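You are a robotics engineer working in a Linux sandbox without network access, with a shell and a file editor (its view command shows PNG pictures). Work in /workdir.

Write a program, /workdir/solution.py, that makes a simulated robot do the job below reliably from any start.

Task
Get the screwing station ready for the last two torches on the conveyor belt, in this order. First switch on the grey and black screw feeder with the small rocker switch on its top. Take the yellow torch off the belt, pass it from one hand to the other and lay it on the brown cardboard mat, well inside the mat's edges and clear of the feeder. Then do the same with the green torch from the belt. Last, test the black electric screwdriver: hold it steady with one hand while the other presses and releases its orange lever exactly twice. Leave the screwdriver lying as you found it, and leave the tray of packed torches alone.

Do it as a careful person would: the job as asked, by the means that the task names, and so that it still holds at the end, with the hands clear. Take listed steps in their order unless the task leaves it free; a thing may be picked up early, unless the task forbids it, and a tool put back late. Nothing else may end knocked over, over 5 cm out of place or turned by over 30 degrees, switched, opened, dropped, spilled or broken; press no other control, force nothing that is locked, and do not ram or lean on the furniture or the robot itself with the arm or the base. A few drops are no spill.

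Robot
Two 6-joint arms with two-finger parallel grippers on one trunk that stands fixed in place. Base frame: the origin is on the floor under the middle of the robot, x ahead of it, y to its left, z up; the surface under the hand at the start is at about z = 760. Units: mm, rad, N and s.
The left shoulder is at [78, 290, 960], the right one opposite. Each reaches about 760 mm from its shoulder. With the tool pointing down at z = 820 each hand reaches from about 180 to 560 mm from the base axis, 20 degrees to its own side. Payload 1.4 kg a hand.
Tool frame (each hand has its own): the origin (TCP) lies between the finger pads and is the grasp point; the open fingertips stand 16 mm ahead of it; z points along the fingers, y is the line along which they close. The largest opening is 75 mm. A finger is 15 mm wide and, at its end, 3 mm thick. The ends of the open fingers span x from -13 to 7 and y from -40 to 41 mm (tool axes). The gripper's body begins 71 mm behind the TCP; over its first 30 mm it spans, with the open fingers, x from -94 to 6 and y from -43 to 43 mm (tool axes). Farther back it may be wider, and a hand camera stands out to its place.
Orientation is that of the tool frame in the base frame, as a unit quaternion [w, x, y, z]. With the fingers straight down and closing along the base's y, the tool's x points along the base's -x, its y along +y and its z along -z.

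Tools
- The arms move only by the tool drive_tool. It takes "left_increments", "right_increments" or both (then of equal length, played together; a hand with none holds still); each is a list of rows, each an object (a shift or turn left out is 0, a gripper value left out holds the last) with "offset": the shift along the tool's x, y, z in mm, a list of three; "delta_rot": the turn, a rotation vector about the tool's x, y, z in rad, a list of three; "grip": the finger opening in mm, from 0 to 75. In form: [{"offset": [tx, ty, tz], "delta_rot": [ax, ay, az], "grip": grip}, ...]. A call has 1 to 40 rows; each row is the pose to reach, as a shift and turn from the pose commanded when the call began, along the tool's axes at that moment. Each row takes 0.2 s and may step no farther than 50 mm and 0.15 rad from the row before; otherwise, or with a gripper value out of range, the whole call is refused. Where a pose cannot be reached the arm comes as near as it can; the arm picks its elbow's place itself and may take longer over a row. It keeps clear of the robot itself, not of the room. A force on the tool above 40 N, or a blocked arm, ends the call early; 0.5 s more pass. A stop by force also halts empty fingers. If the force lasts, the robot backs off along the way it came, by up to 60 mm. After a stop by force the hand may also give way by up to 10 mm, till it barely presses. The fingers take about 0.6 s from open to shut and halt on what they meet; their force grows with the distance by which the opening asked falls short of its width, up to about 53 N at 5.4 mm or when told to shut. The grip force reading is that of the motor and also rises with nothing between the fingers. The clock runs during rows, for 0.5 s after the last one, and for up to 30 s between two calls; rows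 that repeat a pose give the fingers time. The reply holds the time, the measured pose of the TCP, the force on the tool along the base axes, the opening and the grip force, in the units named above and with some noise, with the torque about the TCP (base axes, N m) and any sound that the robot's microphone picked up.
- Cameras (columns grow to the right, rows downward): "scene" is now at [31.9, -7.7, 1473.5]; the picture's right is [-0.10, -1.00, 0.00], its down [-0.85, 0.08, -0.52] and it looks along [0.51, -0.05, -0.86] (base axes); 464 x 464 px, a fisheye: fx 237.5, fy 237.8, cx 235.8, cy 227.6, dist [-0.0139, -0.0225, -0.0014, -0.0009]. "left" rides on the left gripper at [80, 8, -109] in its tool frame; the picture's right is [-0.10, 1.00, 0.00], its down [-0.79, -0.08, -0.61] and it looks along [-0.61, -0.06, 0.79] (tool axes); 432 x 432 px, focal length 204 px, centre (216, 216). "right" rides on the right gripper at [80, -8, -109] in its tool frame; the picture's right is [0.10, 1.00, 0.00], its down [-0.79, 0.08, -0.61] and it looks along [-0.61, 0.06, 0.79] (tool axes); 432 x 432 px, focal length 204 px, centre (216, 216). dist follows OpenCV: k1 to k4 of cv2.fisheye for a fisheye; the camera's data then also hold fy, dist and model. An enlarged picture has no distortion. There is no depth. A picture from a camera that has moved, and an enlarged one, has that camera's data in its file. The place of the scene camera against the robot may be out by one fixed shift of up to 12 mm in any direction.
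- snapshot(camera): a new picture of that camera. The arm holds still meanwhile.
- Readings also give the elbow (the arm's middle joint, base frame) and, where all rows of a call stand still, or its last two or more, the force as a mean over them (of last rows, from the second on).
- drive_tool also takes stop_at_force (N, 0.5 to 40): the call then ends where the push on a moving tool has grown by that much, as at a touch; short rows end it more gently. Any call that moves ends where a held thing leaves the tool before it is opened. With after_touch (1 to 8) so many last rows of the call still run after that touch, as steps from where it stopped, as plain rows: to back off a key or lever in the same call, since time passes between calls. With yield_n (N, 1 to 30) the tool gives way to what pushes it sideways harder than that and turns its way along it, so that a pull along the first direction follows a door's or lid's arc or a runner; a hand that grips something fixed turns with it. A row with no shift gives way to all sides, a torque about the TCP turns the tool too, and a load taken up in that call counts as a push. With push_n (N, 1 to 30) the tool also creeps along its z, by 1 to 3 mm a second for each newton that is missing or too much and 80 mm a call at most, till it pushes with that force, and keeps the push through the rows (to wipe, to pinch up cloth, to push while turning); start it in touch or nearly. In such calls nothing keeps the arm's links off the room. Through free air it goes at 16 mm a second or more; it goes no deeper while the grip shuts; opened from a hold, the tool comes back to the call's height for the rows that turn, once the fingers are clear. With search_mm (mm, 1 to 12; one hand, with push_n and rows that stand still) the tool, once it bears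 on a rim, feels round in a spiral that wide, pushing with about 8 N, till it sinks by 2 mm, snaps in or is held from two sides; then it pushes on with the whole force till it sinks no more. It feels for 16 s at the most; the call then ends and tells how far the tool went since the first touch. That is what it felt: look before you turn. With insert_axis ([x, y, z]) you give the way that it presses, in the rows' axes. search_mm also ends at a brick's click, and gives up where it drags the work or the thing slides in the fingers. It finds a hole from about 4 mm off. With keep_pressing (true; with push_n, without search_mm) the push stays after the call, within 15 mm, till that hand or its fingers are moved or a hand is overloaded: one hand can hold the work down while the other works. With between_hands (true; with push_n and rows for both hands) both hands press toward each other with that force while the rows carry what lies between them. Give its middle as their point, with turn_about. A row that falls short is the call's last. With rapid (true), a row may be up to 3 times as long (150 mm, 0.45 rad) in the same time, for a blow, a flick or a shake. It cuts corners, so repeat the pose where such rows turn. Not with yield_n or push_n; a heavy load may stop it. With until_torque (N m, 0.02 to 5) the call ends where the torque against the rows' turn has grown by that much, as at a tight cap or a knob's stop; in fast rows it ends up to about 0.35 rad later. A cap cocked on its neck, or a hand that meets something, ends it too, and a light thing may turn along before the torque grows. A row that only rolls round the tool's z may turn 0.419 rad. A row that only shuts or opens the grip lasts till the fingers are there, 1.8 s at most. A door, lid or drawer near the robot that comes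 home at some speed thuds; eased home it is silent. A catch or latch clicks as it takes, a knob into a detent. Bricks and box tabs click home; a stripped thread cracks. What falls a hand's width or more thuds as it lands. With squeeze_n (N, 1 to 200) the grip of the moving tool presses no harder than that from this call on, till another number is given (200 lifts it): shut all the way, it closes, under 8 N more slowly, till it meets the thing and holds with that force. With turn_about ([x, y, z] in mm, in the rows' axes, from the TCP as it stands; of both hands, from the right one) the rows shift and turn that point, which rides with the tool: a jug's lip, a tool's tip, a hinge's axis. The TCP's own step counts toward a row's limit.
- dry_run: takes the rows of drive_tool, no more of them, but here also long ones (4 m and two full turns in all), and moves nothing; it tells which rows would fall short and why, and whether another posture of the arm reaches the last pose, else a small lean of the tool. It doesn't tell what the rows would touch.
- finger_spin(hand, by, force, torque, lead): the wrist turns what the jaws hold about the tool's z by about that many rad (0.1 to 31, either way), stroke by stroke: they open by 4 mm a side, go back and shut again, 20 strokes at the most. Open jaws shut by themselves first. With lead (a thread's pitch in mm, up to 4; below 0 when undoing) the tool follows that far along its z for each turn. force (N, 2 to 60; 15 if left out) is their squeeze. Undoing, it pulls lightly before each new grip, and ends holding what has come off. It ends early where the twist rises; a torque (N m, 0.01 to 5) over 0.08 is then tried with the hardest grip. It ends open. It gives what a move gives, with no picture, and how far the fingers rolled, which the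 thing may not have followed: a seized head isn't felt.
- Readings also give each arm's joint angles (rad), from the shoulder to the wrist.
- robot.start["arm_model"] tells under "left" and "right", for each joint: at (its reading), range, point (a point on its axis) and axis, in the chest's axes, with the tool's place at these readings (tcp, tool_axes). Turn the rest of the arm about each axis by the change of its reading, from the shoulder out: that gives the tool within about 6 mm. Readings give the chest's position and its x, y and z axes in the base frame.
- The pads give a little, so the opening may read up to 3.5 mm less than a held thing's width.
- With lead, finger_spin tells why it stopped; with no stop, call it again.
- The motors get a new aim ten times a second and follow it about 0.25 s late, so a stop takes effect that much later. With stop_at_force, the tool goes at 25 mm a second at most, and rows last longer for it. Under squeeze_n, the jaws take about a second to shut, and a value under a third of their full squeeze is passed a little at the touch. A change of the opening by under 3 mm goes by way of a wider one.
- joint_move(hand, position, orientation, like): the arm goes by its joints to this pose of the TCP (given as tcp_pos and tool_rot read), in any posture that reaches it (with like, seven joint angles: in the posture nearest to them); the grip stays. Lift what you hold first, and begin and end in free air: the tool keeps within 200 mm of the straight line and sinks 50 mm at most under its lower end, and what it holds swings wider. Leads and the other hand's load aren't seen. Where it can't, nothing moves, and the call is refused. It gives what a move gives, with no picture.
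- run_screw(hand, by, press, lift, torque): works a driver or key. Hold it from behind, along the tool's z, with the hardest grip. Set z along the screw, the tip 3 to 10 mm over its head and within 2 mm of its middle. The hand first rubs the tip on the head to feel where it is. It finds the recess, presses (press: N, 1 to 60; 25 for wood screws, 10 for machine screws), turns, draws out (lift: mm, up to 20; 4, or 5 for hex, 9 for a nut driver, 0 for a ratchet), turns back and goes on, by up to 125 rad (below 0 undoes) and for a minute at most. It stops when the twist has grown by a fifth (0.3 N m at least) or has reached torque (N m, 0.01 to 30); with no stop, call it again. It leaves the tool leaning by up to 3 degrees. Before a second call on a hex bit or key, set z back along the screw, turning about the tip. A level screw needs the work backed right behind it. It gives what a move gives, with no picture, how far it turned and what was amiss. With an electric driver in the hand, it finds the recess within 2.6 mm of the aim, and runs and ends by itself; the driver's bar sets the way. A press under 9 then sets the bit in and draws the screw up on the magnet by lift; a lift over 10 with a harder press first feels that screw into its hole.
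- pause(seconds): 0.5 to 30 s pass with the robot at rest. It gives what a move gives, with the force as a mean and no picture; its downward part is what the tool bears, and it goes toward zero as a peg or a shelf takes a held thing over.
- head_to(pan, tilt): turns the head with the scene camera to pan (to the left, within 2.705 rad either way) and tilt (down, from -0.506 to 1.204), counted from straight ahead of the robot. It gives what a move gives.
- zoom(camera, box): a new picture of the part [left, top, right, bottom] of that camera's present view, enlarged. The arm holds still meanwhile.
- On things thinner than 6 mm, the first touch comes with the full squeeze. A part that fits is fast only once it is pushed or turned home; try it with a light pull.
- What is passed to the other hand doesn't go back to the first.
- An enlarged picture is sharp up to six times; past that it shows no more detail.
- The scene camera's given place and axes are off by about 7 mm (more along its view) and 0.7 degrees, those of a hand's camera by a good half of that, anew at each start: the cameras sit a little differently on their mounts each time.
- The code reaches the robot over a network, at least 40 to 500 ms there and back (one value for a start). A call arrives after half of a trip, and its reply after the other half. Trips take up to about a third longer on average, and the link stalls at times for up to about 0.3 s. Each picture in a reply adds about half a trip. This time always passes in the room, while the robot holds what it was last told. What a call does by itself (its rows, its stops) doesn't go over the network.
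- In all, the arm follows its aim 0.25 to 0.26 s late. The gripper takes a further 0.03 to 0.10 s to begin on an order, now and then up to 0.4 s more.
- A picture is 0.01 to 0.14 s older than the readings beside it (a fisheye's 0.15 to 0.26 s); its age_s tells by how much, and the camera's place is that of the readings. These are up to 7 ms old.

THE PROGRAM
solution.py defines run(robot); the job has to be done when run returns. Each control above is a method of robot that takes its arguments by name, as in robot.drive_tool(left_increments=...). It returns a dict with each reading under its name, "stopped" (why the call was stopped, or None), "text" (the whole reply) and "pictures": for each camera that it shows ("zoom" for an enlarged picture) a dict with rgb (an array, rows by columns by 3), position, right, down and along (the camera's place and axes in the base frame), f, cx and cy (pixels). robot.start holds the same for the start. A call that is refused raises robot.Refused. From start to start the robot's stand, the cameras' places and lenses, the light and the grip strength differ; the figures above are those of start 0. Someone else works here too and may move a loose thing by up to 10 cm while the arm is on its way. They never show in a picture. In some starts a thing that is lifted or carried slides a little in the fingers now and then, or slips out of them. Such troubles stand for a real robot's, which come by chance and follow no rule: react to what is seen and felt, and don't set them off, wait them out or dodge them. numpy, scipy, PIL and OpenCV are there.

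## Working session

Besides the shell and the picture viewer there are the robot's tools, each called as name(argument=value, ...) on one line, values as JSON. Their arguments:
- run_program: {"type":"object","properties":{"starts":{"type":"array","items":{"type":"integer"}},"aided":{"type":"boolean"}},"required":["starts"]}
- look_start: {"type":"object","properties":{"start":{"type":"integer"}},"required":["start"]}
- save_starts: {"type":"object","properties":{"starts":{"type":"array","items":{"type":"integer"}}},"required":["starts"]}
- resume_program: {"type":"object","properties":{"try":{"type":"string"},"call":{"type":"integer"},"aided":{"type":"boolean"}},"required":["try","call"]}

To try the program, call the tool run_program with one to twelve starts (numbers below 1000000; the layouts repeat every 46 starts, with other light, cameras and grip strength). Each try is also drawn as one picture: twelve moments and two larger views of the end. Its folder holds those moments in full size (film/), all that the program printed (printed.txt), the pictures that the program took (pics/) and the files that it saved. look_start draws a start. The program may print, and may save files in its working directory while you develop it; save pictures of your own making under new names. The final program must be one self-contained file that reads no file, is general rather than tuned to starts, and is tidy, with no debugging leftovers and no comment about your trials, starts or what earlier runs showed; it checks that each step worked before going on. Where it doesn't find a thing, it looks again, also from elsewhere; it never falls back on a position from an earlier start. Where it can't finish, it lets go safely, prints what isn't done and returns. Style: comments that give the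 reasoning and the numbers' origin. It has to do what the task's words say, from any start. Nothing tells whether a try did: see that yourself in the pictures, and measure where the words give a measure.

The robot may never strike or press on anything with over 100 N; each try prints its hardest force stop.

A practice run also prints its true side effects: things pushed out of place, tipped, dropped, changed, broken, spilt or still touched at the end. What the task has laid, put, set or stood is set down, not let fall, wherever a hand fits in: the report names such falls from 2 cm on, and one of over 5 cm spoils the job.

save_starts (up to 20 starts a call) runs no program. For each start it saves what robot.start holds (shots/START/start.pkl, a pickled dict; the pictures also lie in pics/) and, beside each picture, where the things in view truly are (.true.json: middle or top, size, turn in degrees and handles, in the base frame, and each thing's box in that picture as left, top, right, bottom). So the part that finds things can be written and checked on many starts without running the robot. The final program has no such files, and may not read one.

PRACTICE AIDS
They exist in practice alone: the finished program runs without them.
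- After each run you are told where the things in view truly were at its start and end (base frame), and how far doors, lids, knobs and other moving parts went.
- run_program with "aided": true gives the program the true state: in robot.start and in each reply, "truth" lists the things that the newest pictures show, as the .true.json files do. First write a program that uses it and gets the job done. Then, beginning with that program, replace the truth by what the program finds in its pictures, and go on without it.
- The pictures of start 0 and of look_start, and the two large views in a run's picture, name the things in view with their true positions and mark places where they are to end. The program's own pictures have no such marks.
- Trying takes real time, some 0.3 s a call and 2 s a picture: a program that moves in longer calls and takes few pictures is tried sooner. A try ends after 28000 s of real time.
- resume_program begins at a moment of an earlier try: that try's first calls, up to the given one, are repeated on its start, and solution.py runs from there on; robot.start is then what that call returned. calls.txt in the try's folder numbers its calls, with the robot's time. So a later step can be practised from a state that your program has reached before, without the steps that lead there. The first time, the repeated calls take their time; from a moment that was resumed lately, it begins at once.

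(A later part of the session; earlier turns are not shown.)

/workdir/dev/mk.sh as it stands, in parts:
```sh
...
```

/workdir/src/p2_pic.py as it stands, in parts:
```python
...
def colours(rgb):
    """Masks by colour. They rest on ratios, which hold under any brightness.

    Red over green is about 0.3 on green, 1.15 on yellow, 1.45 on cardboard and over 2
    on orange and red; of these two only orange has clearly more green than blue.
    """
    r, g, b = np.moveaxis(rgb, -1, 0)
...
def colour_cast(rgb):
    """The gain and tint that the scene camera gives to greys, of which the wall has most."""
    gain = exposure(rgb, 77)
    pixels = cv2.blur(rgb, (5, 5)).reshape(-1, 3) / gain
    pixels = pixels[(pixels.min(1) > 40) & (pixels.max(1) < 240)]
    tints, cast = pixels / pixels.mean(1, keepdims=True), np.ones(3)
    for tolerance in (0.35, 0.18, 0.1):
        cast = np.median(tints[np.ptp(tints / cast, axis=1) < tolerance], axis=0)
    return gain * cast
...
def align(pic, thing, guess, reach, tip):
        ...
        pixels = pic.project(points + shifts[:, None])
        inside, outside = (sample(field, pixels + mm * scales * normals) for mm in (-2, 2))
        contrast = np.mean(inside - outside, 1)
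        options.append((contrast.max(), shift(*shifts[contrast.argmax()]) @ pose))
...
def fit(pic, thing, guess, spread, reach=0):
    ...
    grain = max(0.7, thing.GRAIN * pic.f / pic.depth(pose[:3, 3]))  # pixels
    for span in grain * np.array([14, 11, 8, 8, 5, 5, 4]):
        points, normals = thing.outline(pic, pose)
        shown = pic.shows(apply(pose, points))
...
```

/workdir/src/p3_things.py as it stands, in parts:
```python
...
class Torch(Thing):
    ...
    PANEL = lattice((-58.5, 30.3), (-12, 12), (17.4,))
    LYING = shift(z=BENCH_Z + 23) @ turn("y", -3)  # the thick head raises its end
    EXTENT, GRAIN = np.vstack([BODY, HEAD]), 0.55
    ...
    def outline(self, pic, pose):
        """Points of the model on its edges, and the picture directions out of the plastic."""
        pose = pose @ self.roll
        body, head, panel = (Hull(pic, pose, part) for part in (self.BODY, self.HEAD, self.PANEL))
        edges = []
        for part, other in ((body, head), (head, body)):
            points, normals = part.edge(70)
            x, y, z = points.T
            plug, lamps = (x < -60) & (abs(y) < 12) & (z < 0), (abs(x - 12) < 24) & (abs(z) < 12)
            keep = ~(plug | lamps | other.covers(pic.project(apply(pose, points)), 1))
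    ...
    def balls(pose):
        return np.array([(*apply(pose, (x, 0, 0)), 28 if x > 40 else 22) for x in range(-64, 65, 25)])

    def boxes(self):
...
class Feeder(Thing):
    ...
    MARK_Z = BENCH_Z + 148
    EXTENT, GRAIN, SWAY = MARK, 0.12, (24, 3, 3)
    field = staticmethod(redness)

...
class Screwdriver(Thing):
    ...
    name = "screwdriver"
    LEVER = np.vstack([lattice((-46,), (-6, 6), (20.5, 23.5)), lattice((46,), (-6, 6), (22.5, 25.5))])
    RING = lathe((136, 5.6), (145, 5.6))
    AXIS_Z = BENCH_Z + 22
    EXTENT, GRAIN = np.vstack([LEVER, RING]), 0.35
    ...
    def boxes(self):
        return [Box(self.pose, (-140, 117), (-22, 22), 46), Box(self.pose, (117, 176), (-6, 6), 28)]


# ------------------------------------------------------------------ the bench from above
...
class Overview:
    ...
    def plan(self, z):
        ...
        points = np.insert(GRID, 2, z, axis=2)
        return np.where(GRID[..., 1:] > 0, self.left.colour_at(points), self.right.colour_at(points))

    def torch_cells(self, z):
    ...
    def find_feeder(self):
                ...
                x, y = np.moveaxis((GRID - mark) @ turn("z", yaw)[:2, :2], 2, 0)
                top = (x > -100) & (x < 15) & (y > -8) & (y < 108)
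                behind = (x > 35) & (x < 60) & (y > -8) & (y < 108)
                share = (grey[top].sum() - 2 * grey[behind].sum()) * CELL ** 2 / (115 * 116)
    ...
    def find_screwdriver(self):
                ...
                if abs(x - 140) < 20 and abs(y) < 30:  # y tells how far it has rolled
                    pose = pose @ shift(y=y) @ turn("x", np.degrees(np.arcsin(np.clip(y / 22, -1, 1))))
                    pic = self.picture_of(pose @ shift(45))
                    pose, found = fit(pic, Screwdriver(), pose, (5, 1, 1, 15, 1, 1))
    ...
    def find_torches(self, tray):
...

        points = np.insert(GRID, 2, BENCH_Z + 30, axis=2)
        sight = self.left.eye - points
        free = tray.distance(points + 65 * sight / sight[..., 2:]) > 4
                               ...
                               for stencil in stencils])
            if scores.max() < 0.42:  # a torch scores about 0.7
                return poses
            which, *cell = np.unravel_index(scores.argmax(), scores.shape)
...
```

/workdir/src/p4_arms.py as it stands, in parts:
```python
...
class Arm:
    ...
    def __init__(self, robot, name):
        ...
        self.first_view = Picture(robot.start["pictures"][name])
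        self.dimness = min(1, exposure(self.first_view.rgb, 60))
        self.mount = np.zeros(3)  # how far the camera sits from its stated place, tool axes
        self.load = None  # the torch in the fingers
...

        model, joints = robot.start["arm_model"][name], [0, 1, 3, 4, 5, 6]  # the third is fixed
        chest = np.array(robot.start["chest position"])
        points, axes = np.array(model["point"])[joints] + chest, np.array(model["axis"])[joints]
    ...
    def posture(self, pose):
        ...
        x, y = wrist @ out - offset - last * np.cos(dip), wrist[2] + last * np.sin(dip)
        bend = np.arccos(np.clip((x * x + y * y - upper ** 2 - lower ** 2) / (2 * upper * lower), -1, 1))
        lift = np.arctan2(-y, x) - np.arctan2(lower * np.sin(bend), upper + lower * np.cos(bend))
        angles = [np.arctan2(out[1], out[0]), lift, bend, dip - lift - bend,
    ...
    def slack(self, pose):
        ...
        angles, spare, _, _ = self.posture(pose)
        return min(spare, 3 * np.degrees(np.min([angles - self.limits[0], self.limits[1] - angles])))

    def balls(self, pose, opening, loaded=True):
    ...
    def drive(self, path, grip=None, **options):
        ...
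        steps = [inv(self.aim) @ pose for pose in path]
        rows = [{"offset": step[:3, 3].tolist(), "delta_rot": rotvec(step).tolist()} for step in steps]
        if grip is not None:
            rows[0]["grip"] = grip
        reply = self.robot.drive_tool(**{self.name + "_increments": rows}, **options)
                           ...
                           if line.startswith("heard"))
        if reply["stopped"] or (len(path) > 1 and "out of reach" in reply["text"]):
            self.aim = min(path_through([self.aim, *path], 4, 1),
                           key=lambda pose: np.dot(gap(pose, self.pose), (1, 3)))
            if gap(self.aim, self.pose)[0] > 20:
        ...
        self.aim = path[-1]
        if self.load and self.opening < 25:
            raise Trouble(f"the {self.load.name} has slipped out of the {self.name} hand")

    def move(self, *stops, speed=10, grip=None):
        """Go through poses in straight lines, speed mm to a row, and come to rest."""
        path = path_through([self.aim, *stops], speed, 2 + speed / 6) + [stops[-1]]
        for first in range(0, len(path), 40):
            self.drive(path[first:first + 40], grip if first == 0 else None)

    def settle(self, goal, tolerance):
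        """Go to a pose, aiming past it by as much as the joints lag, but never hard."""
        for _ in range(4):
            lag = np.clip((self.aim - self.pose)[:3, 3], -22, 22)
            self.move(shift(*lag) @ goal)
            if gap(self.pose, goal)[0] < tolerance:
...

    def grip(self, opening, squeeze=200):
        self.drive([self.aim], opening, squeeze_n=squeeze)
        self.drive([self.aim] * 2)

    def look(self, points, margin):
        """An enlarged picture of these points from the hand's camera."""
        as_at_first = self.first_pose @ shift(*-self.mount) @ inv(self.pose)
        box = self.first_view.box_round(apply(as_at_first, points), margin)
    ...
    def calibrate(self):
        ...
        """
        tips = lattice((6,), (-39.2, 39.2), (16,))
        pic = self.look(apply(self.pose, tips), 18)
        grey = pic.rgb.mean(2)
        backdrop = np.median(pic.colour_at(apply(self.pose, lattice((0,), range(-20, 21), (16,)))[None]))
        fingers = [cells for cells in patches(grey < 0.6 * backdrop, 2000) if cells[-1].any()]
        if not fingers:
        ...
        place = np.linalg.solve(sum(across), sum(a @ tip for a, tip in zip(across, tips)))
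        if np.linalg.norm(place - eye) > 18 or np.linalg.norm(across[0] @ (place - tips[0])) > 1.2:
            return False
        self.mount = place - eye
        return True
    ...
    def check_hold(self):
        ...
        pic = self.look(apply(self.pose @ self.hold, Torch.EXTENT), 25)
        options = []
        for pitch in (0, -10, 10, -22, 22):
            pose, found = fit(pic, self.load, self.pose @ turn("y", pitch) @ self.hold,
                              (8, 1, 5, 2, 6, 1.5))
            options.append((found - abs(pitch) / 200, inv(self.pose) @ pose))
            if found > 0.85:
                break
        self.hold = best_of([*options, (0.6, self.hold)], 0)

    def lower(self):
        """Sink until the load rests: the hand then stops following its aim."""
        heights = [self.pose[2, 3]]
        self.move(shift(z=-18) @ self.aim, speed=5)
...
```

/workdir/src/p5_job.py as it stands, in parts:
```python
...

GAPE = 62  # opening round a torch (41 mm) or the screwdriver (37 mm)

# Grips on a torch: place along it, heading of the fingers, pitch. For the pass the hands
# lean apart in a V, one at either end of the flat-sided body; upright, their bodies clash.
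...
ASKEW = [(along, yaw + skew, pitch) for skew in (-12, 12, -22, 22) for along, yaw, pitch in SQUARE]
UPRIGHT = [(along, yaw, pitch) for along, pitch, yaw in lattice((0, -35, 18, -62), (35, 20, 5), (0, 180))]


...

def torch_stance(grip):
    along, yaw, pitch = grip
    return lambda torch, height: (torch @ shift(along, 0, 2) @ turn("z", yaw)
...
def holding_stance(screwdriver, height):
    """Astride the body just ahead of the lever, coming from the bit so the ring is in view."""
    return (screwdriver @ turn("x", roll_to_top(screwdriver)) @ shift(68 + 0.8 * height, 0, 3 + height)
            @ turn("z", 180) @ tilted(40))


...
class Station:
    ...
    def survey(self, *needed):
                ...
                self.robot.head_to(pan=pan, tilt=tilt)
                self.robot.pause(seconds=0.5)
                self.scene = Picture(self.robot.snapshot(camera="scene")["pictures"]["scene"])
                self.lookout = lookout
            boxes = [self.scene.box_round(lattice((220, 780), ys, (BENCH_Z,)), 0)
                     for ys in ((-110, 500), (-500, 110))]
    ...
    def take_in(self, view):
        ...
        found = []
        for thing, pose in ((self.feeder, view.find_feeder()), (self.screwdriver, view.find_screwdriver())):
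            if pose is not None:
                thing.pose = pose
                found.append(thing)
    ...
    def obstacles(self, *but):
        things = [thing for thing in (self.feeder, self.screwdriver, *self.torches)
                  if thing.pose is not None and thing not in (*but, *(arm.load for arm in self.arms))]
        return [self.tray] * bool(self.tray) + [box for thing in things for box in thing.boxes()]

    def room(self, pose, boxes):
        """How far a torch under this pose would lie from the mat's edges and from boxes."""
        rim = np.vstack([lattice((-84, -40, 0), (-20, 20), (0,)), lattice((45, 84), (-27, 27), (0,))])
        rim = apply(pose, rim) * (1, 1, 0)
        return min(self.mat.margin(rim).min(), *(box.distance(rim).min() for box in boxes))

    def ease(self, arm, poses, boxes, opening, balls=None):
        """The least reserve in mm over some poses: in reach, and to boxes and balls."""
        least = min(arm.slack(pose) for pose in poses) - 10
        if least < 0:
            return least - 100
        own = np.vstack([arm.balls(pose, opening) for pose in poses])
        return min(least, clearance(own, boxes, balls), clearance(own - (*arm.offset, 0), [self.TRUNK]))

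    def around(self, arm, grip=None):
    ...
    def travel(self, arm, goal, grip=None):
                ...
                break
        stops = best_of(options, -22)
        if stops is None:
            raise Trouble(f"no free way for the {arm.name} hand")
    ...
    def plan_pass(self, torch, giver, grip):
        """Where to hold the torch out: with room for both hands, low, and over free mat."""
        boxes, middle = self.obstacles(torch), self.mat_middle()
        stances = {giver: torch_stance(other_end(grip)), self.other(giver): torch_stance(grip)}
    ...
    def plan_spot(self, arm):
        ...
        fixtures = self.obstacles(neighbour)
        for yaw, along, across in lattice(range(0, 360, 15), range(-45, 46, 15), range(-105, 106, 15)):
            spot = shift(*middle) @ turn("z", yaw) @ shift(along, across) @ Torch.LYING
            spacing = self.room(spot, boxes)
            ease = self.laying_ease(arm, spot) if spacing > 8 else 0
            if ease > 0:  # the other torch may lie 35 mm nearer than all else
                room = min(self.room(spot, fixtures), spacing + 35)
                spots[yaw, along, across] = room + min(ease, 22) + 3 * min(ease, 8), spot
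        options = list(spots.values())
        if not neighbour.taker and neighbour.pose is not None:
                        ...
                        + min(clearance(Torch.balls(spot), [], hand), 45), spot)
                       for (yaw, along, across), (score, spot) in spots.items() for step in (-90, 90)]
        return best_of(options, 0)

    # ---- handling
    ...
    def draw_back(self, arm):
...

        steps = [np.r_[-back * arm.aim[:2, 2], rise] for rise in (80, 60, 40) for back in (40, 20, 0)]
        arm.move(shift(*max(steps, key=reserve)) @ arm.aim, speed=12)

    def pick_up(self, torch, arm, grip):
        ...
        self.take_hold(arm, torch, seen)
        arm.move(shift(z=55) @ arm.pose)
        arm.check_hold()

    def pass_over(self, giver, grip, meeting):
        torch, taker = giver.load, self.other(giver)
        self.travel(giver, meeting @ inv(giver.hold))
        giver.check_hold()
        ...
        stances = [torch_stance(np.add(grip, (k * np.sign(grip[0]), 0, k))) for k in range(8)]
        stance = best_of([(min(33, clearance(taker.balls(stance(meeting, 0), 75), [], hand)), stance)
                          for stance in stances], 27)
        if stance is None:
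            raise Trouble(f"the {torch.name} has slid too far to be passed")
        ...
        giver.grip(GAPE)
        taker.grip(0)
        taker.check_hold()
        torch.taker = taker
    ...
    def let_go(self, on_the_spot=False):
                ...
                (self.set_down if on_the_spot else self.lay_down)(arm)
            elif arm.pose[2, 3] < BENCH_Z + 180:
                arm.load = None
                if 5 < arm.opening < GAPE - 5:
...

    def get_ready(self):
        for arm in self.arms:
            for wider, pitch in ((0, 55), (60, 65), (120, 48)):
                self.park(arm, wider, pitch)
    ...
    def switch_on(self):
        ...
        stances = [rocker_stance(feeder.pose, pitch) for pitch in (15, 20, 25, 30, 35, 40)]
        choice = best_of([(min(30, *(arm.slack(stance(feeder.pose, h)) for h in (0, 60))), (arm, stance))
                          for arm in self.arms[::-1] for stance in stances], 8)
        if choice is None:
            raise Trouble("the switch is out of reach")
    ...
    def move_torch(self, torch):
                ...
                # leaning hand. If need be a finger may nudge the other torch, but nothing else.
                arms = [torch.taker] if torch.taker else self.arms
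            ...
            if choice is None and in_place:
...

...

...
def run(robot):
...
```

run_program(starts=[101,102,103])

```text
start 101: the program ran to its end; ended at 294 s after 204 calls; force stops 0; side effects: none; picture: runs/025_start101/film.png
truly, at the start (base frame, mm): feeder power switch middle [521.0, -157.0, 904.0], turned to -12.0 degrees (shut -12.0, open 12.0); unscrewed torch middle [603.0, 100.0, 782.0], turned -90.0 degrees; taped cardboard mat top [385.0, 120.0, 762.0], turned -90.0 degrees; unscrewed torch middle [604.0, 220.0, 782.0], turned -90.0 degrees; electric screwdriver middle [326.0, -193.0, 782.0], turned -165.0 degrees; screwdriver lever middle [314.0, -196.0, 799.0], turned to -0.0 degrees (shut 0.0, open 4.0); torch plug slider middle [300.0, 303.0, 861.0], slid to 0.0 (shut 0.0, open 16.0); torch switch middle [385.0, 304.0, 873.0], slid to -0.0 (shut 0.0, open 5.0); screwed torch middle [363.0, 308.0, 853.0], turned 92.0 degrees; spare bit middle [327.0, -425.0, 766.0], turned 173.0 degrees; bit box middle [340.0, -425.0, 771.0], turned -94.0 degrees; screwdriver cord middle [268.0, -551.0, 766.0]; spare bit middle [340.0, -425.0, 766.0], turned 176.0 degrees; spare bit middle [354.0, -425.0, 766.0], turned 179.0 degrees; count slip middle [370.0, -530.0, 761.0], its own corners [[323.0, -486.0, 760.0], [313.0, -559.0, 760.0], [417.0, -574.0, 760.0], [427.0, -501.0, 760.0]], 100% lying open; screwed torch middle [329.0, 352.0, 824.0], turned -63.0 degrees
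truly, at the end (base frame, mm): feeder power switch middle [521.0, -157.0, 904.0], turned to 12.0 degrees (shut -12.0, open 12.0); unscrewed torch middle [371.0, 76.0, 785.0], turned 90.0 degrees; taped cardboard mat top [385.0, 120.0, 762.0], turned -90.0 degrees; unscrewed torch middle [367.0, 183.0, 785.0], turned 90.0 degrees; electric screwdriver middle [328.0, -193.0, 781.0], turned -166.0 degrees; screwdriver lever middle [315.0, -196.0, 799.0], turned to -0.0 degrees (shut 0.0, open 4.0); screwdriver plug middle [509.0, -610.0, 845.0], turned -90.0 degrees; screwed torch middle [315.0, 547.0, 874.0], turned 118.0 degrees; reflector middle [438.0, 550.0, 797.0], turned 16.0 degrees; screwed torch middle [324.0, 563.0, 833.0], turned -79.0 degrees; feeder plug middle [509.0, -420.0, 845.0], turned -90.0 degrees; reflector middle [437.0, 588.0, 800.0], turned -28.0 degrees; screwed torch middle [310.0, 496.0, 835.0], turned 105.0 degrees; screwed torch middle [320.0, 622.0, 839.0], turned -64.0 degrees; screwed torch middle [363.0, 404.0, 834.0], turned 86.0 degrees; screwed torch middle [326.0, 444.0, 826.0], turned -61.0 degrees
truly, parts that move: feeder power switch turns from -12 (shut) to 12 (open) degrees: -12 at the start, -12 to 12 on the way, 12 at the end; screwdriver lever turns from 0 (shut) to 4 (open) degrees: -0 at the start, -0 to 3.6 on the way, -0 at the end; torch plug slider slides from 0 (shut) to 16 (open) mm: 0 at the start, 0 to 0 on the way, 0 at the end; torch switch slides from 0 (shut) to 5 (open) mm: -0 at the start, -0 to -0 on the way, -0 at the end; screwdriver bit turns from 0 (shut) to 360 (open) degrees: -0 at the start, -0 to 28292.1 on the way, 28292.1 at the end; direction switch slides from 0 (shut) to 6 (open) mm: 0 at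 the start, 0 to 0 on the way, 0 at the end

start 102: the program ran to its end; ended at 286 s after 192 calls; force stops 0; side effects: none; picture: runs/025_start102/film.png
truly, at the start (base frame, mm): feeder power switch middle [521.0, -107.0, 904.0], turned to -12.0 degrees (shut -12.0, open 12.0); unscrewed torch middle [603.0, 150.0, 782.0], turned -90.0 degrees; taped cardboard mat top [385.0, 170.0, 762.0], turned -90.0 degrees; unscrewed torch middle [604.0, 270.0, 782.0], turned -90.0 degrees; electric screwdriver middle [326.0, -143.0, 782.0], turned -165.0 degrees; screwdriver lever middle [314.0, -146.0, 799.0], turned to -0.0 degrees (shut 0.0, open 4.0); screwdriver cord middle [267.0, -501.0, 766.0]; spare bit middle [327.0, -375.0, 766.0], turned 173.0 degrees; bit box middle [340.0, -375.0, 771.0], turned -94.0 degrees; spare bit middle [340.0, -375.0, 766.0], turned 176.0 degrees; spare bit middle [353.0, -375.0, 766.0], turned 179.0 degrees; torch plug slider middle [300.0, 353.0, 861.0], slid to 0.0 (shut 0.0, open 16.0); count slip middle [370.0, -480.0, 761.0], its own corners [[323.0, -436.0, 760.0], [313.0, -509.0, 760.0], [417.0, -524.0, 760.0], [427.0, -451.0, 760.0]], 100% lying open; torch switch middle [386.0, 354.0, 873.0], slid to -0.0 (shut 0.0, open 5.0); screwdriver bit middle [293.0, -15.0, 781.0], turned to -0.0 degrees (shut 0.0, open 360.0); screwed torch middle [363.0, 358.0, 853.0], turned 92.0 degrees
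truly, at the end (base frame, mm): feeder power switch middle [521.0, -107.0, 904.0], turned to 12.0 degrees (shut -12.0, open 12.0); unscrewed torch middle [388.0, 127.0, 785.0], turned 105.0 degrees; taped cardboard mat top [385.0, 170.0, 762.0], turned -90.0 degrees; unscrewed torch middle [376.0, 223.0, 785.0], turned 105.0 degrees; electric screwdriver middle [326.0, -143.0, 782.0], turned -165.0 degrees; screwdriver lever middle [314.0, -146.0, 799.0], turned to -0.0 degrees (shut 0.0, open 4.0); torch switch middle [386.0, 354.0, 873.0], slid to -0.0 (shut 0.0, open 5.0); screwed torch middle [363.0, 454.0, 834.0], turned 86.0 degrees; screwed torch middle [363.0, 358.0, 853.0], turned 92.0 degrees; feeder plug middle [509.0, -370.0, 845.0], turned -90.0 degrees; screwdriver plug middle [509.0, -560.0, 845.0], turned -90.0 degrees; screwed torch middle [326.0, 494.0, 826.0], turned -61.0 degrees; torch plug slider middle [300.0, 353.0, 861.0], slid to 0.0 (shut 0.0, open 16.0); screwed torch middle [329.0, 402.0, 824.0], turned -63.0 degrees; screwed torch middle [316.0, 596.0, 874.0], turned 118.0 degrees; screwed torch middle [310.0, 546.0, 835.0], turned 105.0 degrees
truly, parts that move: feeder power switch turns from -12 (shut) to 12 (open) degrees: -12 at the start, -12 to 12 on the way, 12 at the end; screwdriver lever turns from 0 (shut) to 4 (open) degrees: -0 at the start, -0 to 3.6 on the way, -0 at the end; torch plug slider slides from 0 (shut) to 16 (open) mm: 0 at the start, 0 to 0 on the way, 0 at the end; torch switch slides from 0 (shut) to 5 (open) mm: -0 at the start, -0 to -0 on the way, -0 at the end; screwdriver bit turns from 0 (shut) to 360 (open) degrees: -0 at the start, -0 to 34317.3 on the way, 34317.3 at the end; direction switch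 slides from 0 (shut) to 6 (open) mm: 0 at the start, 0 to 0 on the way, -0 at the end

start 103: the program ran to its end; ended at 336 s after 212 calls; force stops 0; side effects: none; picture: runs/025_start103/film.png
truly, at the start (base frame, mm): feeder power switch middle [471.0, -157.0, 904.0], turned to -12.0 degrees (shut -12.0, open 12.0); unscrewed torch middle [553.0, 100.0, 782.0], turned -90.0 degrees; taped cardboard mat top [335.0, 120.0, 762.0], turned -90.0 degrees; unscrewed torch middle [554.0, 220.0, 782.0], turned -90.0 degrees; electric screwdriver middle [276.0, -193.0, 782.0], turned -165.0 degrees; screwdriver lever middle [264.0, -196.0, 799.0], turned to -0.0 degrees (shut 0.0, open 4.0); direction switch middle [285.0, -263.0, 795.0], slid to 0.0 (shut 0.0, open 6.0); torch switch middle [343.0, 307.0, 872.0], slid to -0.0 (shut 0.0, open 5.0); torch plug slider middle [257.0, 307.0, 860.0], slid to 0.0 (shut 0.0, open 16.0); screwed torch middle [320.0, 311.0, 853.0], turned 92.0 degrees; screw box middle [369.0, -293.0, 790.0], turned -88.0 degrees; feeder plug middle [459.0, -420.0, 845.0], turned -90.0 degrees; bit box middle [290.0, -425.0, 771.0], turned -94.0 degrees; spare bit middle [304.0, -425.0, 766.0], turned 179.0 degrees; spare bit middle [290.0, -425.0, 766.0], turned 176.0 degrees; spare bit middle [277.0, -425.0, 766.0], turned 173.0 degrees
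truly, at the end (base frame, mm): feeder power switch middle [471.0, -157.0, 904.0], turned to 12.0 degrees (shut -12.0, open 12.0); unscrewed torch middle [349.0, 98.0, 785.0], turned 93.0 degrees; taped cardboard mat top [335.0, 120.0, 762.0], turned -90.0 degrees; unscrewed torch middle [358.0, 182.0, 785.0], turned 92.0 degrees; electric screwdriver middle [277.0, -193.0, 782.0], turned -166.0 degrees; screwdriver lever middle [264.0, -196.0, 799.0], turned to -0.0 degrees (shut 0.0, open 4.0); screwdriver plug middle [459.0, -610.0, 845.0], turned -90.0 degrees; feeder plug middle [459.0, -420.0, 845.0], turned -90.0 degrees; screwed torch middle [265.0, 547.0, 874.0], turned 118.0 degrees; reflector middle [388.0, 550.0, 796.0], turned 17.0 degrees; reflector middle [385.0, 591.0, 804.0], turned -33.0 degrees; reflector middle [388.0, 671.0, 822.0], turned -18.0 degrees; screwed torch middle [274.0, 563.0, 833.0], turned -78.0 degrees; screwed torch middle [270.0, 621.0, 839.0], turned -64.0 degrees; screwed torch middle [260.0, 497.0, 835.0], turned 105.0 degrees; reflector middle [459.0, 504.0, 773.0], turned 50.0 degrees
truly, parts that move: feeder power switch turns from -12 (shut) to 12 (open) degrees: -12 at the start, -12 to 12 on the way, 12 at the end; screwdriver lever turns from 0 (shut) to 4 (open) degrees: -0 at the start, -0 to 3.6 on the way, -0 at the end; direction switch slides from 0 (shut) to 6 (open) mm: 0 at the start, 0 to 0 on the way, 0 at the end; torch switch slides from 0 (shut) to 5 (open) mm: -0 at the start, -0 to -0 on the way, -0 at the end; torch plug slider slides from 0 (shut) to 16 (open) mm: 0 at the start, 0 to 0 on the way, 0 at the end; screwdriver bit turns from 0 (shut) to 360 (open) degrees: -0 at the start, -0 to 36634.6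 on the way, 36634.6 at the end
```

```bash
cd /workdir && python3 dev/s.py 025 && grep -c survey runs/025*/dbg.txt && awk 'length>100{print FILENAME": "FNR": "length}' src/p*.py && (python3 -m pyflakes --version; python3 -m pycodestyle --version) 2>&1 | head; cp -r src /tmp/src_025
```

```text
025_start101 l-61,2,44 l-60,3,46 r18,3,43 r18,3,47 l-61,4,44 l-62,4,44 r22,5,48 r22,4,46 minq 0.74 clicks 3 False 0
025_start102 l-66,2,43 l-67,1,43 r20,1,44 r19,2,44 l-63,4,43 l-63,4,43 r19,6,48 r18,5,46 minq 0.63 clicks 3 False 0
025_start103 l-64,2,44 l-62,1,43 r20,2,42 r21,3,43 l-62,5,44 l-62,5,44 r18,4,44 r19,3,43 minq 0.75 clicks 3 False 0
runs/025_start101/dbg.txt:7
runs/025_start102/dbg.txt:7
runs/025_start103/dbg.txt:7
src/p3_things.py: 86: 102
src/p3_things.py: 114: 102
src/p3_things.py: 151: 101
src/p3_things.py: 200: 103
src/p4_arms.py: 49: 105
src/p4_arms.py: 60: 101
src/p4_arms.py: 93: 103
src/p4_arms.py: 148: 105
src/p5_job.py: 11: 106
src/p5_job.py: 26: 103
src/p5_job.py: 96: 108
src/p5_job.py: 125: 102
src/p5_job.py: 130: 102
src/p5_job.py: 140: 104
src/p5_job.py: 234: 103
src/p5_job.py: 249: 102
src/p5_job.py: 285: 102
src/p5_job.py: 302: 101
src/p5_job.py: 370: 105
src/p5_job.py: 403: 102
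src/p5_job.py: 428: 105
src/p5_job.py: 430: 112
python3.13: No module named pyflakes
python3.13: No module named pycodestyle
```

View /workdir/runs/025_start103/film.png

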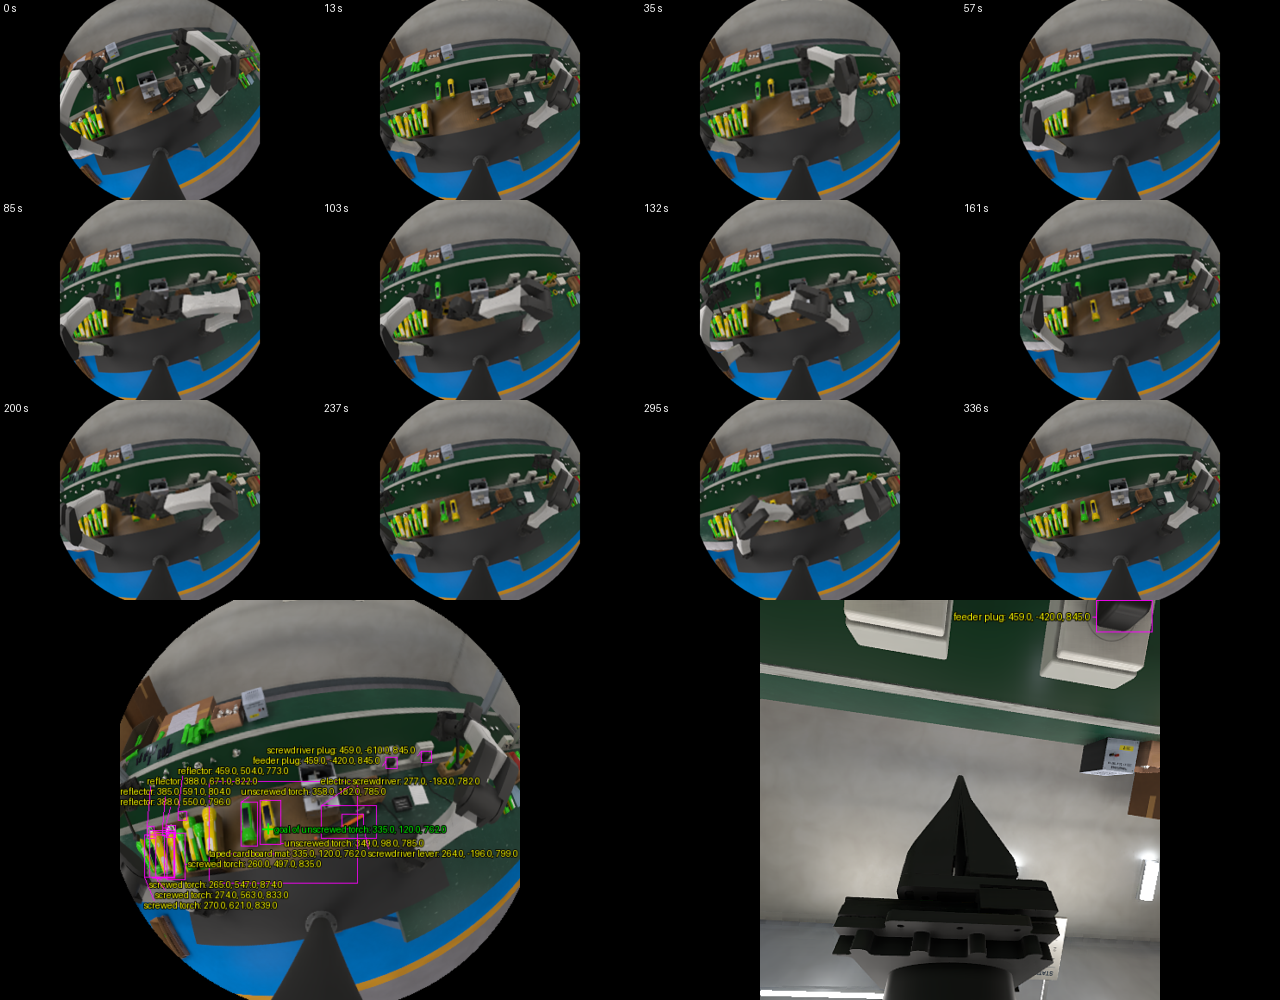

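```bash
cd /workdir && diff -rq src /tmp/src_025; python3 - <<'EOF'
import sys; sys.path.insert(0,'dev'); from ed import *
sub('p2','''    """Masks by colour. They rest on ratios, which hold under any brightness.

    Red over green is about 0.3 on green, 1.15 on yellow, 1.45 on cardboard and over 2
    on orange and red; of these two only orange has clearly more green than blue.
''','''    """Masks by colour. Ratios hold in light and shade; least differences keep grain out.

    Red over green is about 0.3 on green, 1.15 on yellow, 1.45 on cardboard and over 2
    on orange and red; of these two only orange has clearly more green than blue.
''')
sub('p2','''    gain = exposure(rgb, 77)
''','''    gain = exposure(rgb, 77)  # the mean brightness that the colour limits are set for
''')
sub('p2','''    for tolerance in (0.35, 0.18, 0.1):
''','''    for tolerance in (0.35, 0.18, 0.1):  # closes in on the commonest near-grey
''')
sub('p2','''        inside, outside = (sample(field, pixels + mm * scales * normals) for mm in (-2, 2))
''','''        # In the right place there is colour 2 mm inside the outline and none 2 mm outside.
        inside, outside = (sample(field, pixels + mm * scales * normals) for mm in (-2, 2))
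''')
sub('p2','''    for span in grain * np.array([14, 11, 8, 8, 5, 5, 4]):
''','''    for span in grain * np.array([14, 11, 8, 8, 5, 5, 4]):  # the search narrows as the fit improves
''')

sub('p3','''        pose = pose @ self.roll
        angles = np.radians([-160''','''        pose = pose @ self.roll
        # Spots round the head and on the body's corners, off the seam between the halves.
        angles = np.radians([-160''')
sub('p3','''            x, y, z = points.T
            plug, lamps''','''            x, y, z = points.T  # the white plug and side lamps break the coloured outline
            plug, lamps''')
sub('p3','''        return np.array([(*apply(pose, (x, 0, 0)), 28 if x > 40 else 22) for x in range(-64, 65, 25)])
''','''        """Spheres (x, y, z, radius) that fill body and head."""
        return np.array([(*apply(pose, (x, 0, 0)), 28 if x > 40 else 22)
                         for x in range(-64, 65, 25)])
''')
sub('p3','''    LEVER = np.vstack([lattice((-46,), (-6, 6), (20.5, 23.5)), lattice((46,), (-6, 6), (22.5, 25.5))])
''','''    LEVER = np.vstack([lattice((-46,), (-6, 6), (20.5, 23.5)),
                       lattice((46,), (-6, 6), (22.5, 25.5))])
''')
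sub('p3','''    EXTENT, GRAIN, SWAY = MARK, 0.12, (24, 3, 3)
''','''    EXTENT, GRAIN, SWAY = MARK, 0.12, (24, 3, 3)  # the rocker tips through 24 degrees
''')
sub('p3','''        return [Box(self.pose, (-140, 117), (-22, 22), 46), Box(self.pose, (117, 176), (-6, 6), 28)]
''','''        return [Box(self.pose, (-140, 117), (-22, 22), 46),
                Box(self.pose, (117, 176), (-6, 6), 28)]  # the bit
''')
sub('p3','''        return np.where(GRID[..., 1:] > 0, self.left.colour_at(points), self.right.colour_at(points))
''','''        left, right = self.left.colour_at(points), self.right.colour_at(points)
        return np.where(GRID[..., 1:] > 0, left, right)
''')
sub('p3','''                top = (x > -100) & (x < 15) & (y > -8) & (y < 108)
''','''                # The top, a little inside its edges, has to be grey and the belt behind not.
                top = (x > -100) & (x < 15) & (y > -8) & (y < 108)
''')
sub('p3','''                    pose = pose @ shift(y=y) @ turn("x", np.degrees(np.arcsin(np.clip(y / 22, -1, 1))))
''','''                    roll = np.degrees(np.arcsin(np.clip(y / 22, -1, 1)))
                    pose = pose @ shift(y=y) @ turn("x", roll)
''')
sub('p3','''        points = np.insert(GRID, 2, BENCH_Z + 30, axis=2)
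        sight =''','''        # A lying torch shows at about 30 mm. The heap stands 65 mm higher, and so hides
        # what lies behind it along the line of sight.
        points = np.insert(GRID, 2, BENCH_Z + 30, axis=2)
        sight =''')
sub('p3','''            if scores.max() < 0.42:  # a torch scores about 0.7
''','''            if scores.max() < 0.42:  # colour within and none around: a torch scores about 0.7
''')

sub('p4','''        self.dimness = min(1, exposure(self.first_view.rgb, 60))
''','''        self.dimness = min(1, exposure(self.first_view.rgb, 60))  # darker views are brightened
''')
sub('p4','''        model, joints = robot.start["arm_model"][name], [0, 1, 3, 4, 5, 6]  # the third is fixed
''','''        # Lengths and limits from the robot's own model, so that reach can be judged for
        # many poses at once. Its third joint is fixed.
        model, joints = robot.start["arm_model"][name], [0, 1, 3, 4, 5, 6]
''')
sub('p4','''        bend = np.arccos(np.clip((x * x + y * y - upper ** 2 - lower ** 2) / (2 * upper * lower), -1, 1))
''','''        cosine = (x * x + y * y - upper ** 2 - lower ** 2) / (2 * upper * lower)
        bend = np.arccos(np.clip(cosine, -1, 1))
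''')
sub('p4','''        return min(spare, 3 * np.degrees(np.min([angles - self.limits[0], self.limits[1] - angles])))
''','''        low, high = self.limits
        return min(spare, 3 * np.degrees(np.min([angles - low, high - angles])))
''')
sub('p4','''        rows = [{"offset": step[:3, 3].tolist(), "delta_rot": rotvec(step).tolist()} for step in steps]
''','''        rows = [{"offset": step[:3, 3].tolist(), "delta_rot": rotvec(step).tolist()}
                for step in steps]
''')
sub('p4','''"out of reach" in reply["text"]):
''','''"out of reach" in reply["text"]):
            # The robot doesn't tell where its aim was left: take the nearest on the path.
''')
sub('p4','''        if self.load and self.opening < 25:
''','''        if self.load and self.opening < 25:  # no part of a torch is under 29 mm thick
''')
sub('p4','''        """Go through poses in straight lines, speed mm to a row, and come to rest."""
''','''        """Go through poses in straight lines, speed mm to a row, and come to rest.

        The turn of a row grows with speed and stays under the 8.6 degrees allowed.
        """
''')
sub('p4','''    def grip(self, opening, squeeze=200):
''','''    def grip(self, opening, squeeze=200):
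        """Move the fingers, then wait out their delay of up to half a second."""
''')
sub('p4','''        as_at_first = self.first_pose''','''        # The camera rides on the hand, so its first picture tells where any point shows.
        as_at_first = self.first_pose''')
sub('p4','''        backdrop = np.median(pic.colour_at(apply(self.pose, lattice((0,), range(-20, 21), (16,)))[None]))
''','''        between = apply(self.pose, lattice((0,), range(-20, 21), (16,)))
        backdrop = np.median(pic.colour_at(between[None]))
''')
sub('p4','''        tips = lattice((6,), (-39.2, 39.2), (16,))
''','''        tips = lattice((6,), (-39.2, 39.2), (16,))  # 75 mm apart and 3.4 mm thick
''')
sub('p4','''        if np.linalg.norm(place - eye) > 18 or np.linalg.norm(across[0] @ (place - tips[0])) > 1.2:
            return False
''','''        if np.linalg.norm(place - eye) > 18 or np.linalg.norm(across[0] @ (place - tips[0])) > 1.2:
            return False  # far off, or the lines don't meet: something dark passed for a tip
''')
sub('p4','''        self.hold = best_of([*options, (0.6, self.hold)], 0)
''','''        self.hold = best_of([*options, (0.6, self.hold)], 0)  # a poor fit changes nothing
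''')
sub('p4','''        """Sink until the load rests: the hand then stops following its aim."""
''','''        """Sink until the load rests: the hand then follows its aim by under a third.

        The force reading is too coarse for this, as the joints' friction shows in it.
        """
''')
EOF
sh dev/mk.sh final
```

```text
1364 solution.py
```

```bash
cd /workdir && python3 - <<'EOF'
import sys; sys.path.insert(0,'dev'); from ed import *
sub('p4','''# no part of a torch is under 29 mm thick''','''# a torch is 29 mm thick or more; pads give 3.5''')
sub('p5','''UPRIGHT = [(along, yaw, pitch) for along, pitch, yaw in lattice((0, -35, 18, -62), (35, 20, 5), (0, 180))]
''','''# For a torch that only has to be shifted; the grips nearest its middle come first.
UPRIGHT = [(along, yaw, pitch)
           for along, pitch, yaw in lattice((0, -35, 18, -62), (35, 20, 5), (0, 180))]
''')
sub('p5','''def torch_stance(grip):
''','''# A stance gives the tool's pose from a thing's pose and a height over the place of contact.
# A higher hand also stands farther back, which keeps the thing in its camera's view.

def torch_stance(grip):
''')
sub('p5','''    return (screwdriver @ turn("x", roll_to_top(screwdriver)) @ shift(68 + 0.8 * height, 0, 3 + height)
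            @ turn("z", 180) @ tilted(40))
''','''    return (screwdriver @ turn("x", roll_to_top(screwdriver))
            @ shift(68 + 0.8 * height, 0, 3 + height) @ turn("z", 180) @ tilted(40))
''')
sub('p5','''            boxes = [self.scene.box_round(''','''            # The bench within reach, in two halves: enlarged, they show the small parts.
            boxes = [self.scene.box_round(''')
sub('p5','''                self.robot.pause(seconds=0.5)
                self.scene''','''                self.robot.pause(seconds=0.5)  # its pictures are up to 0.26 s old
                self.scene''')
sub('p5','''        for thing, pose in ((self.feeder, view.find_feeder()), (self.screwdriver, view.find_screwdriver())):
''','''        for thing, pose in ((self.feeder, view.find_feeder()),
                            (self.screwdriver, view.find_screwdriver())):
''')
sub('p5','''        things = [thing for thing in (self.feeder, self.screwdriver, *self.torches)
                  if thing.pose is not None and thing not in (*but, *(arm.load for arm in self.arms))]
''','''        """Boxes round all that lies on the bench, but these things."""
        left_out = (*but, *(arm.load for arm in self.arms))
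        things = [thing for thing in (self.feeder, self.screwdriver, *self.torches)
                  if thing.pose is not None and thing not in left_out]
''')
sub('p5','''        rim = np.vstack([lattice((-84, -40, 0), (-20, 20), (0,)), lattice((45, 84), (-27, 27), (0,))])
        rim = apply(pose, rim) * (1, 1, 0)
''','''        rim = apply(pose, Torch.RIM) * (1, 1, 0)
''')
sub('p3','''    LYING = shift''','''    RIM = np.vstack([lattice((-84, -40, 0), (-20, 20), (0,)), lattice((45, 84), (-27, 27), (0,))])
    LYING = shift''')
sub('p5','''        least = min(arm.slack(pose) for pose in poses) - 10
        if least < 0:
            return least - 100
        own = np.vstack([arm.balls(pose, opening) for pose in poses])
        return min(least, clearance(own, boxes, balls), clearance(own - (*arm.offset, 0), [self.TRUNK]))
''','''        least = min(arm.slack(pose) for pose in poses) - 10  # the aim leads by a centimetre
        if least < 0:
            return least - 100  # out of reach is worse than any tight spot
        own = np.vstack([arm.balls(pose, opening) for pose in poses])
        to_trunk = clearance(own - (*arm.offset, 0), [self.TRUNK])
        return min(least, clearance(own, boxes, balls), to_trunk)
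''')
sub('p5','''        stops = best_of(options, -22)
''','''        stops = best_of(options, -22)  # at a pinch 8 of the 30 mm will do
''')
sub('p5','''        """Where to hold the torch out: with room for both hands, low, and over free mat."""
''','''        """Where to hold the torch out for the other hand to take it with this grip.

        Room for both hands counts most, up to the 38 mm that cover the errors of arm and
        camera. Then the torch should be low, level and over free mat, in case it slips.
        """
''')
sub('p5','''        for yaw, along, across in lattice(range(0, 360, 15), range(-45, 46, 15), range(-105, 106, 15)):
''','''        for yaw, along, across in 15 * lattice(range(24), range(-3, 4), range(-7, 8)):
''')
sub('p5','''            if ease > 0:  # the other torch may lie 35 mm nearer than all else
''','''            if ease > 0:
                # The other torch may lie 35 mm nearer than all else. The hand's first
                # 8 mm of ease weigh most, being about the error of its place.
''')
sub('p5','''                       for (yaw, along, across), (score, spot) in spots.items() for step in (-90, 90)]
''','''                       for (yaw, along, across), (score, spot) in spots.items()
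                       for step in (-90, 90)]
''')
sub('p5','''        steps = [np.r_[-back * arm.aim[:2, 2], rise] for rise in (80, 60, 40) for back in (40, 20, 0)]
''','''        steps = [np.r_[-back * arm.aim[:2, 2], rise]
                 for rise in (80, 60, 40) for back in (40, 20, 0)]
''')
sub('p5','''        arm.move(shift(z=55) @ arm.pose)
''','''        arm.move(shift(z=55) @ arm.pose)  # as high as a neighbour's head
''')
sub('p5','''        torch, taker = giver.load, self.other(giver)
''','''        """The other hand takes the torch with this grip; the giver opens only once it holds."""
        torch, taker = giver.load, self.other(giver)
''')
sub('p5','''        stance = best_of([(min(33, clearance(taker.balls(stance(meeting, 0), 75), [], hand)), stance)
                          for stance in stances], 27)
''','''        apart = [clearance(taker.balls(stance(meeting, 0), 75), [], hand) for stance in stances]
        stance = best_of(zip(np.minimum(apart, 33), stances), 27)
''')
sub('p5','''        taker.grip(0)
        taker.check_hold()''','''        taker.grip(0)  # the torch settles now that one hand has it
        taker.check_hold()''')
sub('p5','''            elif arm.pose[2, 3] < BENCH_Z + 180:
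''','''            elif arm.pose[2, 3] < BENCH_Z + 180:  # higher up it is clear of all, the feeder too
''')
sub('p5','''    def get_ready(self):
''','''    def get_ready(self):
        """Each hand's camera looks at its fingertips, if need be against another backdrop."""
''')
sub('p5','''        choice = best_of([(min(30, *(arm.slack(stance(feeder.pose, h)) for h in (0, 60))), (arm, stance))
                          for arm in self.arms[::-1] for stance in stances], 8)
''','''        options = []
        for arm, stance in itertools.product(self.arms[::-1], stances):  # the steepest in reach
            slack = min(arm.slack(stance(feeder.pose, height)) for height in (0, 60))
            options.append((min(slack, 30), (arm, stance)))
        choice = best_of(options, 8)
''')
sub('p5','''        for _ in range(4):
            in_place = torch.taker and self.room(torch.pose, self.feeder.boxes()) > 25
''','''        for _ in range(4):  # at worst: shift it to the mat, back to the belt, pass it, check
            in_place = torch.taker and self.room(torch.pose, self.feeder.boxes()) > WELL_INSIDE
''')
sub('p5','''GAPE = 62  # opening round a torch (41 mm) or the screwdriver (37 mm)
''','''GAPE = 62  # opening round a torch (41 mm) or the screwdriver (37 mm)
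WELL_INSIDE = 25  # a torch nearer than this to the mat's edge or the feeder is laid again
''')
between('p5','''            holding = self.ease(holder''','''        return best_of(options, -np.inf)

    def presses''','''            presser, balls = self.other(holder), holder.balls(holding_stance(pose, 0), 35)
            holding = self.ease(holder, [holding_stance(pose, h) for h in (0, 90)], boxes, GAPE)
            for lean, yaw, pitch in lattice((0.2, 0.45, 0.7), range(-40, 41, 10), (36, 40, 44)):
                stance = lever_stance(lean, yaw, pitch)
                ease = self.ease(presser, [stance(pose, h) for h in (0, 60)], boxes, 0, balls)
                squareness = 3 * lean - 0.03 * abs(yaw) - 0.1 * pitch  # only settles ties
                if min(ease, holding) > 2:
                    options.append((min(ease, 22) + squareness, (holder, stance)))
''')
sub('p5','''    def test_screwdriver(self):
''','''    def test_screwdriver(self):
        """One hand clamps the screwdriver where it lies, so it needs no putting back."""
''')
sub('p5','''        holder.grip(0, squeeze=35)
''','''        holder.grip(0, squeeze=35)  # about twice the hardest push on the lever
''')
sub('p5','''            if not 28 < holder.opening < 43:
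''','''            if not 28 < holder.opening < 43:  # its body is 37 mm across here
''')
sub('p5','''    while steps and station.setbacks < 8:
''','''    while steps and station.setbacks < 8:  # enough for every lookout twice
''')
EOF
sh dev/mk.sh final; awk 'length>100{print FILENAME": "FNR": "length}' src/p*.py; python3 dev/replay.py 023_start3
```

```text
1390 solution.py
src/p5_job.py: 426: 102
023_start36 call 154: drive_tool 17 vs zoom 7 154/202 first 149 worst 2.565
023_start37 call 202: drive_tool 73 vs drive_tool 65 202/206 first 146 worst 2.542
023_start38 same 194/194 first 139 worst 9.057
023_start39 call 145: drive_tool 17 vs zoom 7 145/189 first 140 worst 2.796
```

```bash
cd /workdir && sed -n 424,428p src/p5_job.py && python3 - <<'EOF'
import sys; sys.path.insert(0,'dev'); from ed import *
sub('p5','''                arms = [torch.taker] if torch.taker else self.arms
''','''                arms = [torch.taker] if torch.taker else self.arms
                fixtures = self.obstacles(*self.torches)
''')
sub('p5','''or self.plan_grip(torch.pose, self.obstacles(*self.torches), arms, UPRIGHT))''','''or self.plan_grip(torch.pose, fixtures, arms, UPRIGHT))''')
EOF
cat > dev/x_move.py <<'EOF'
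# emulated moves: the hand sets out for a place that the thing has since left
_M=set(); _rf=Station.reach_for
def _rf2(s,arm,thing,stance,heights,tol,grip):
    if thing.name not in _M:
        _M.add(thing.name); rng=np.random.default_rng(int(abs(sum(s.robot.start['left_tcp_pos']))*10)+len(_M))
        for _ in range(200):
            a=rng.uniform(0,2*np.pi); d=rng.uniform(15,100); P=shift(d*np.cos(a),d*np.sin(a))@thing.pose
            if s.ease(arm,[stance(P,heights[0])],s.obstacles(),grip)>12 and s.ease(arm,[stance(P,0)],s.obstacles(thing),grip)>5:
                _p('MOVE',thing.name,(P-thing.pose)[:2,3]); thing.pose=P; break
    return _rf(s,arm,thing,stance,heights,tol,grip)
Station.reach_for=_rf2
EOF
sh dev/mk.sh dev dev/x_move.py
```

```text
                arms = [torch.taker] if torch.taker else self.arms
                choice = (self.plan_grip(torch.pose, boxes, arms, UPRIGHT)
                          or self.plan_grip(torch.pose, self.obstacles(*self.torches), arms, UPRIGHT))
            if choice is None and in_place:
                print(f"The {torch.name} lies as it fell; no hand can get at it.")
1455 solution.py
```

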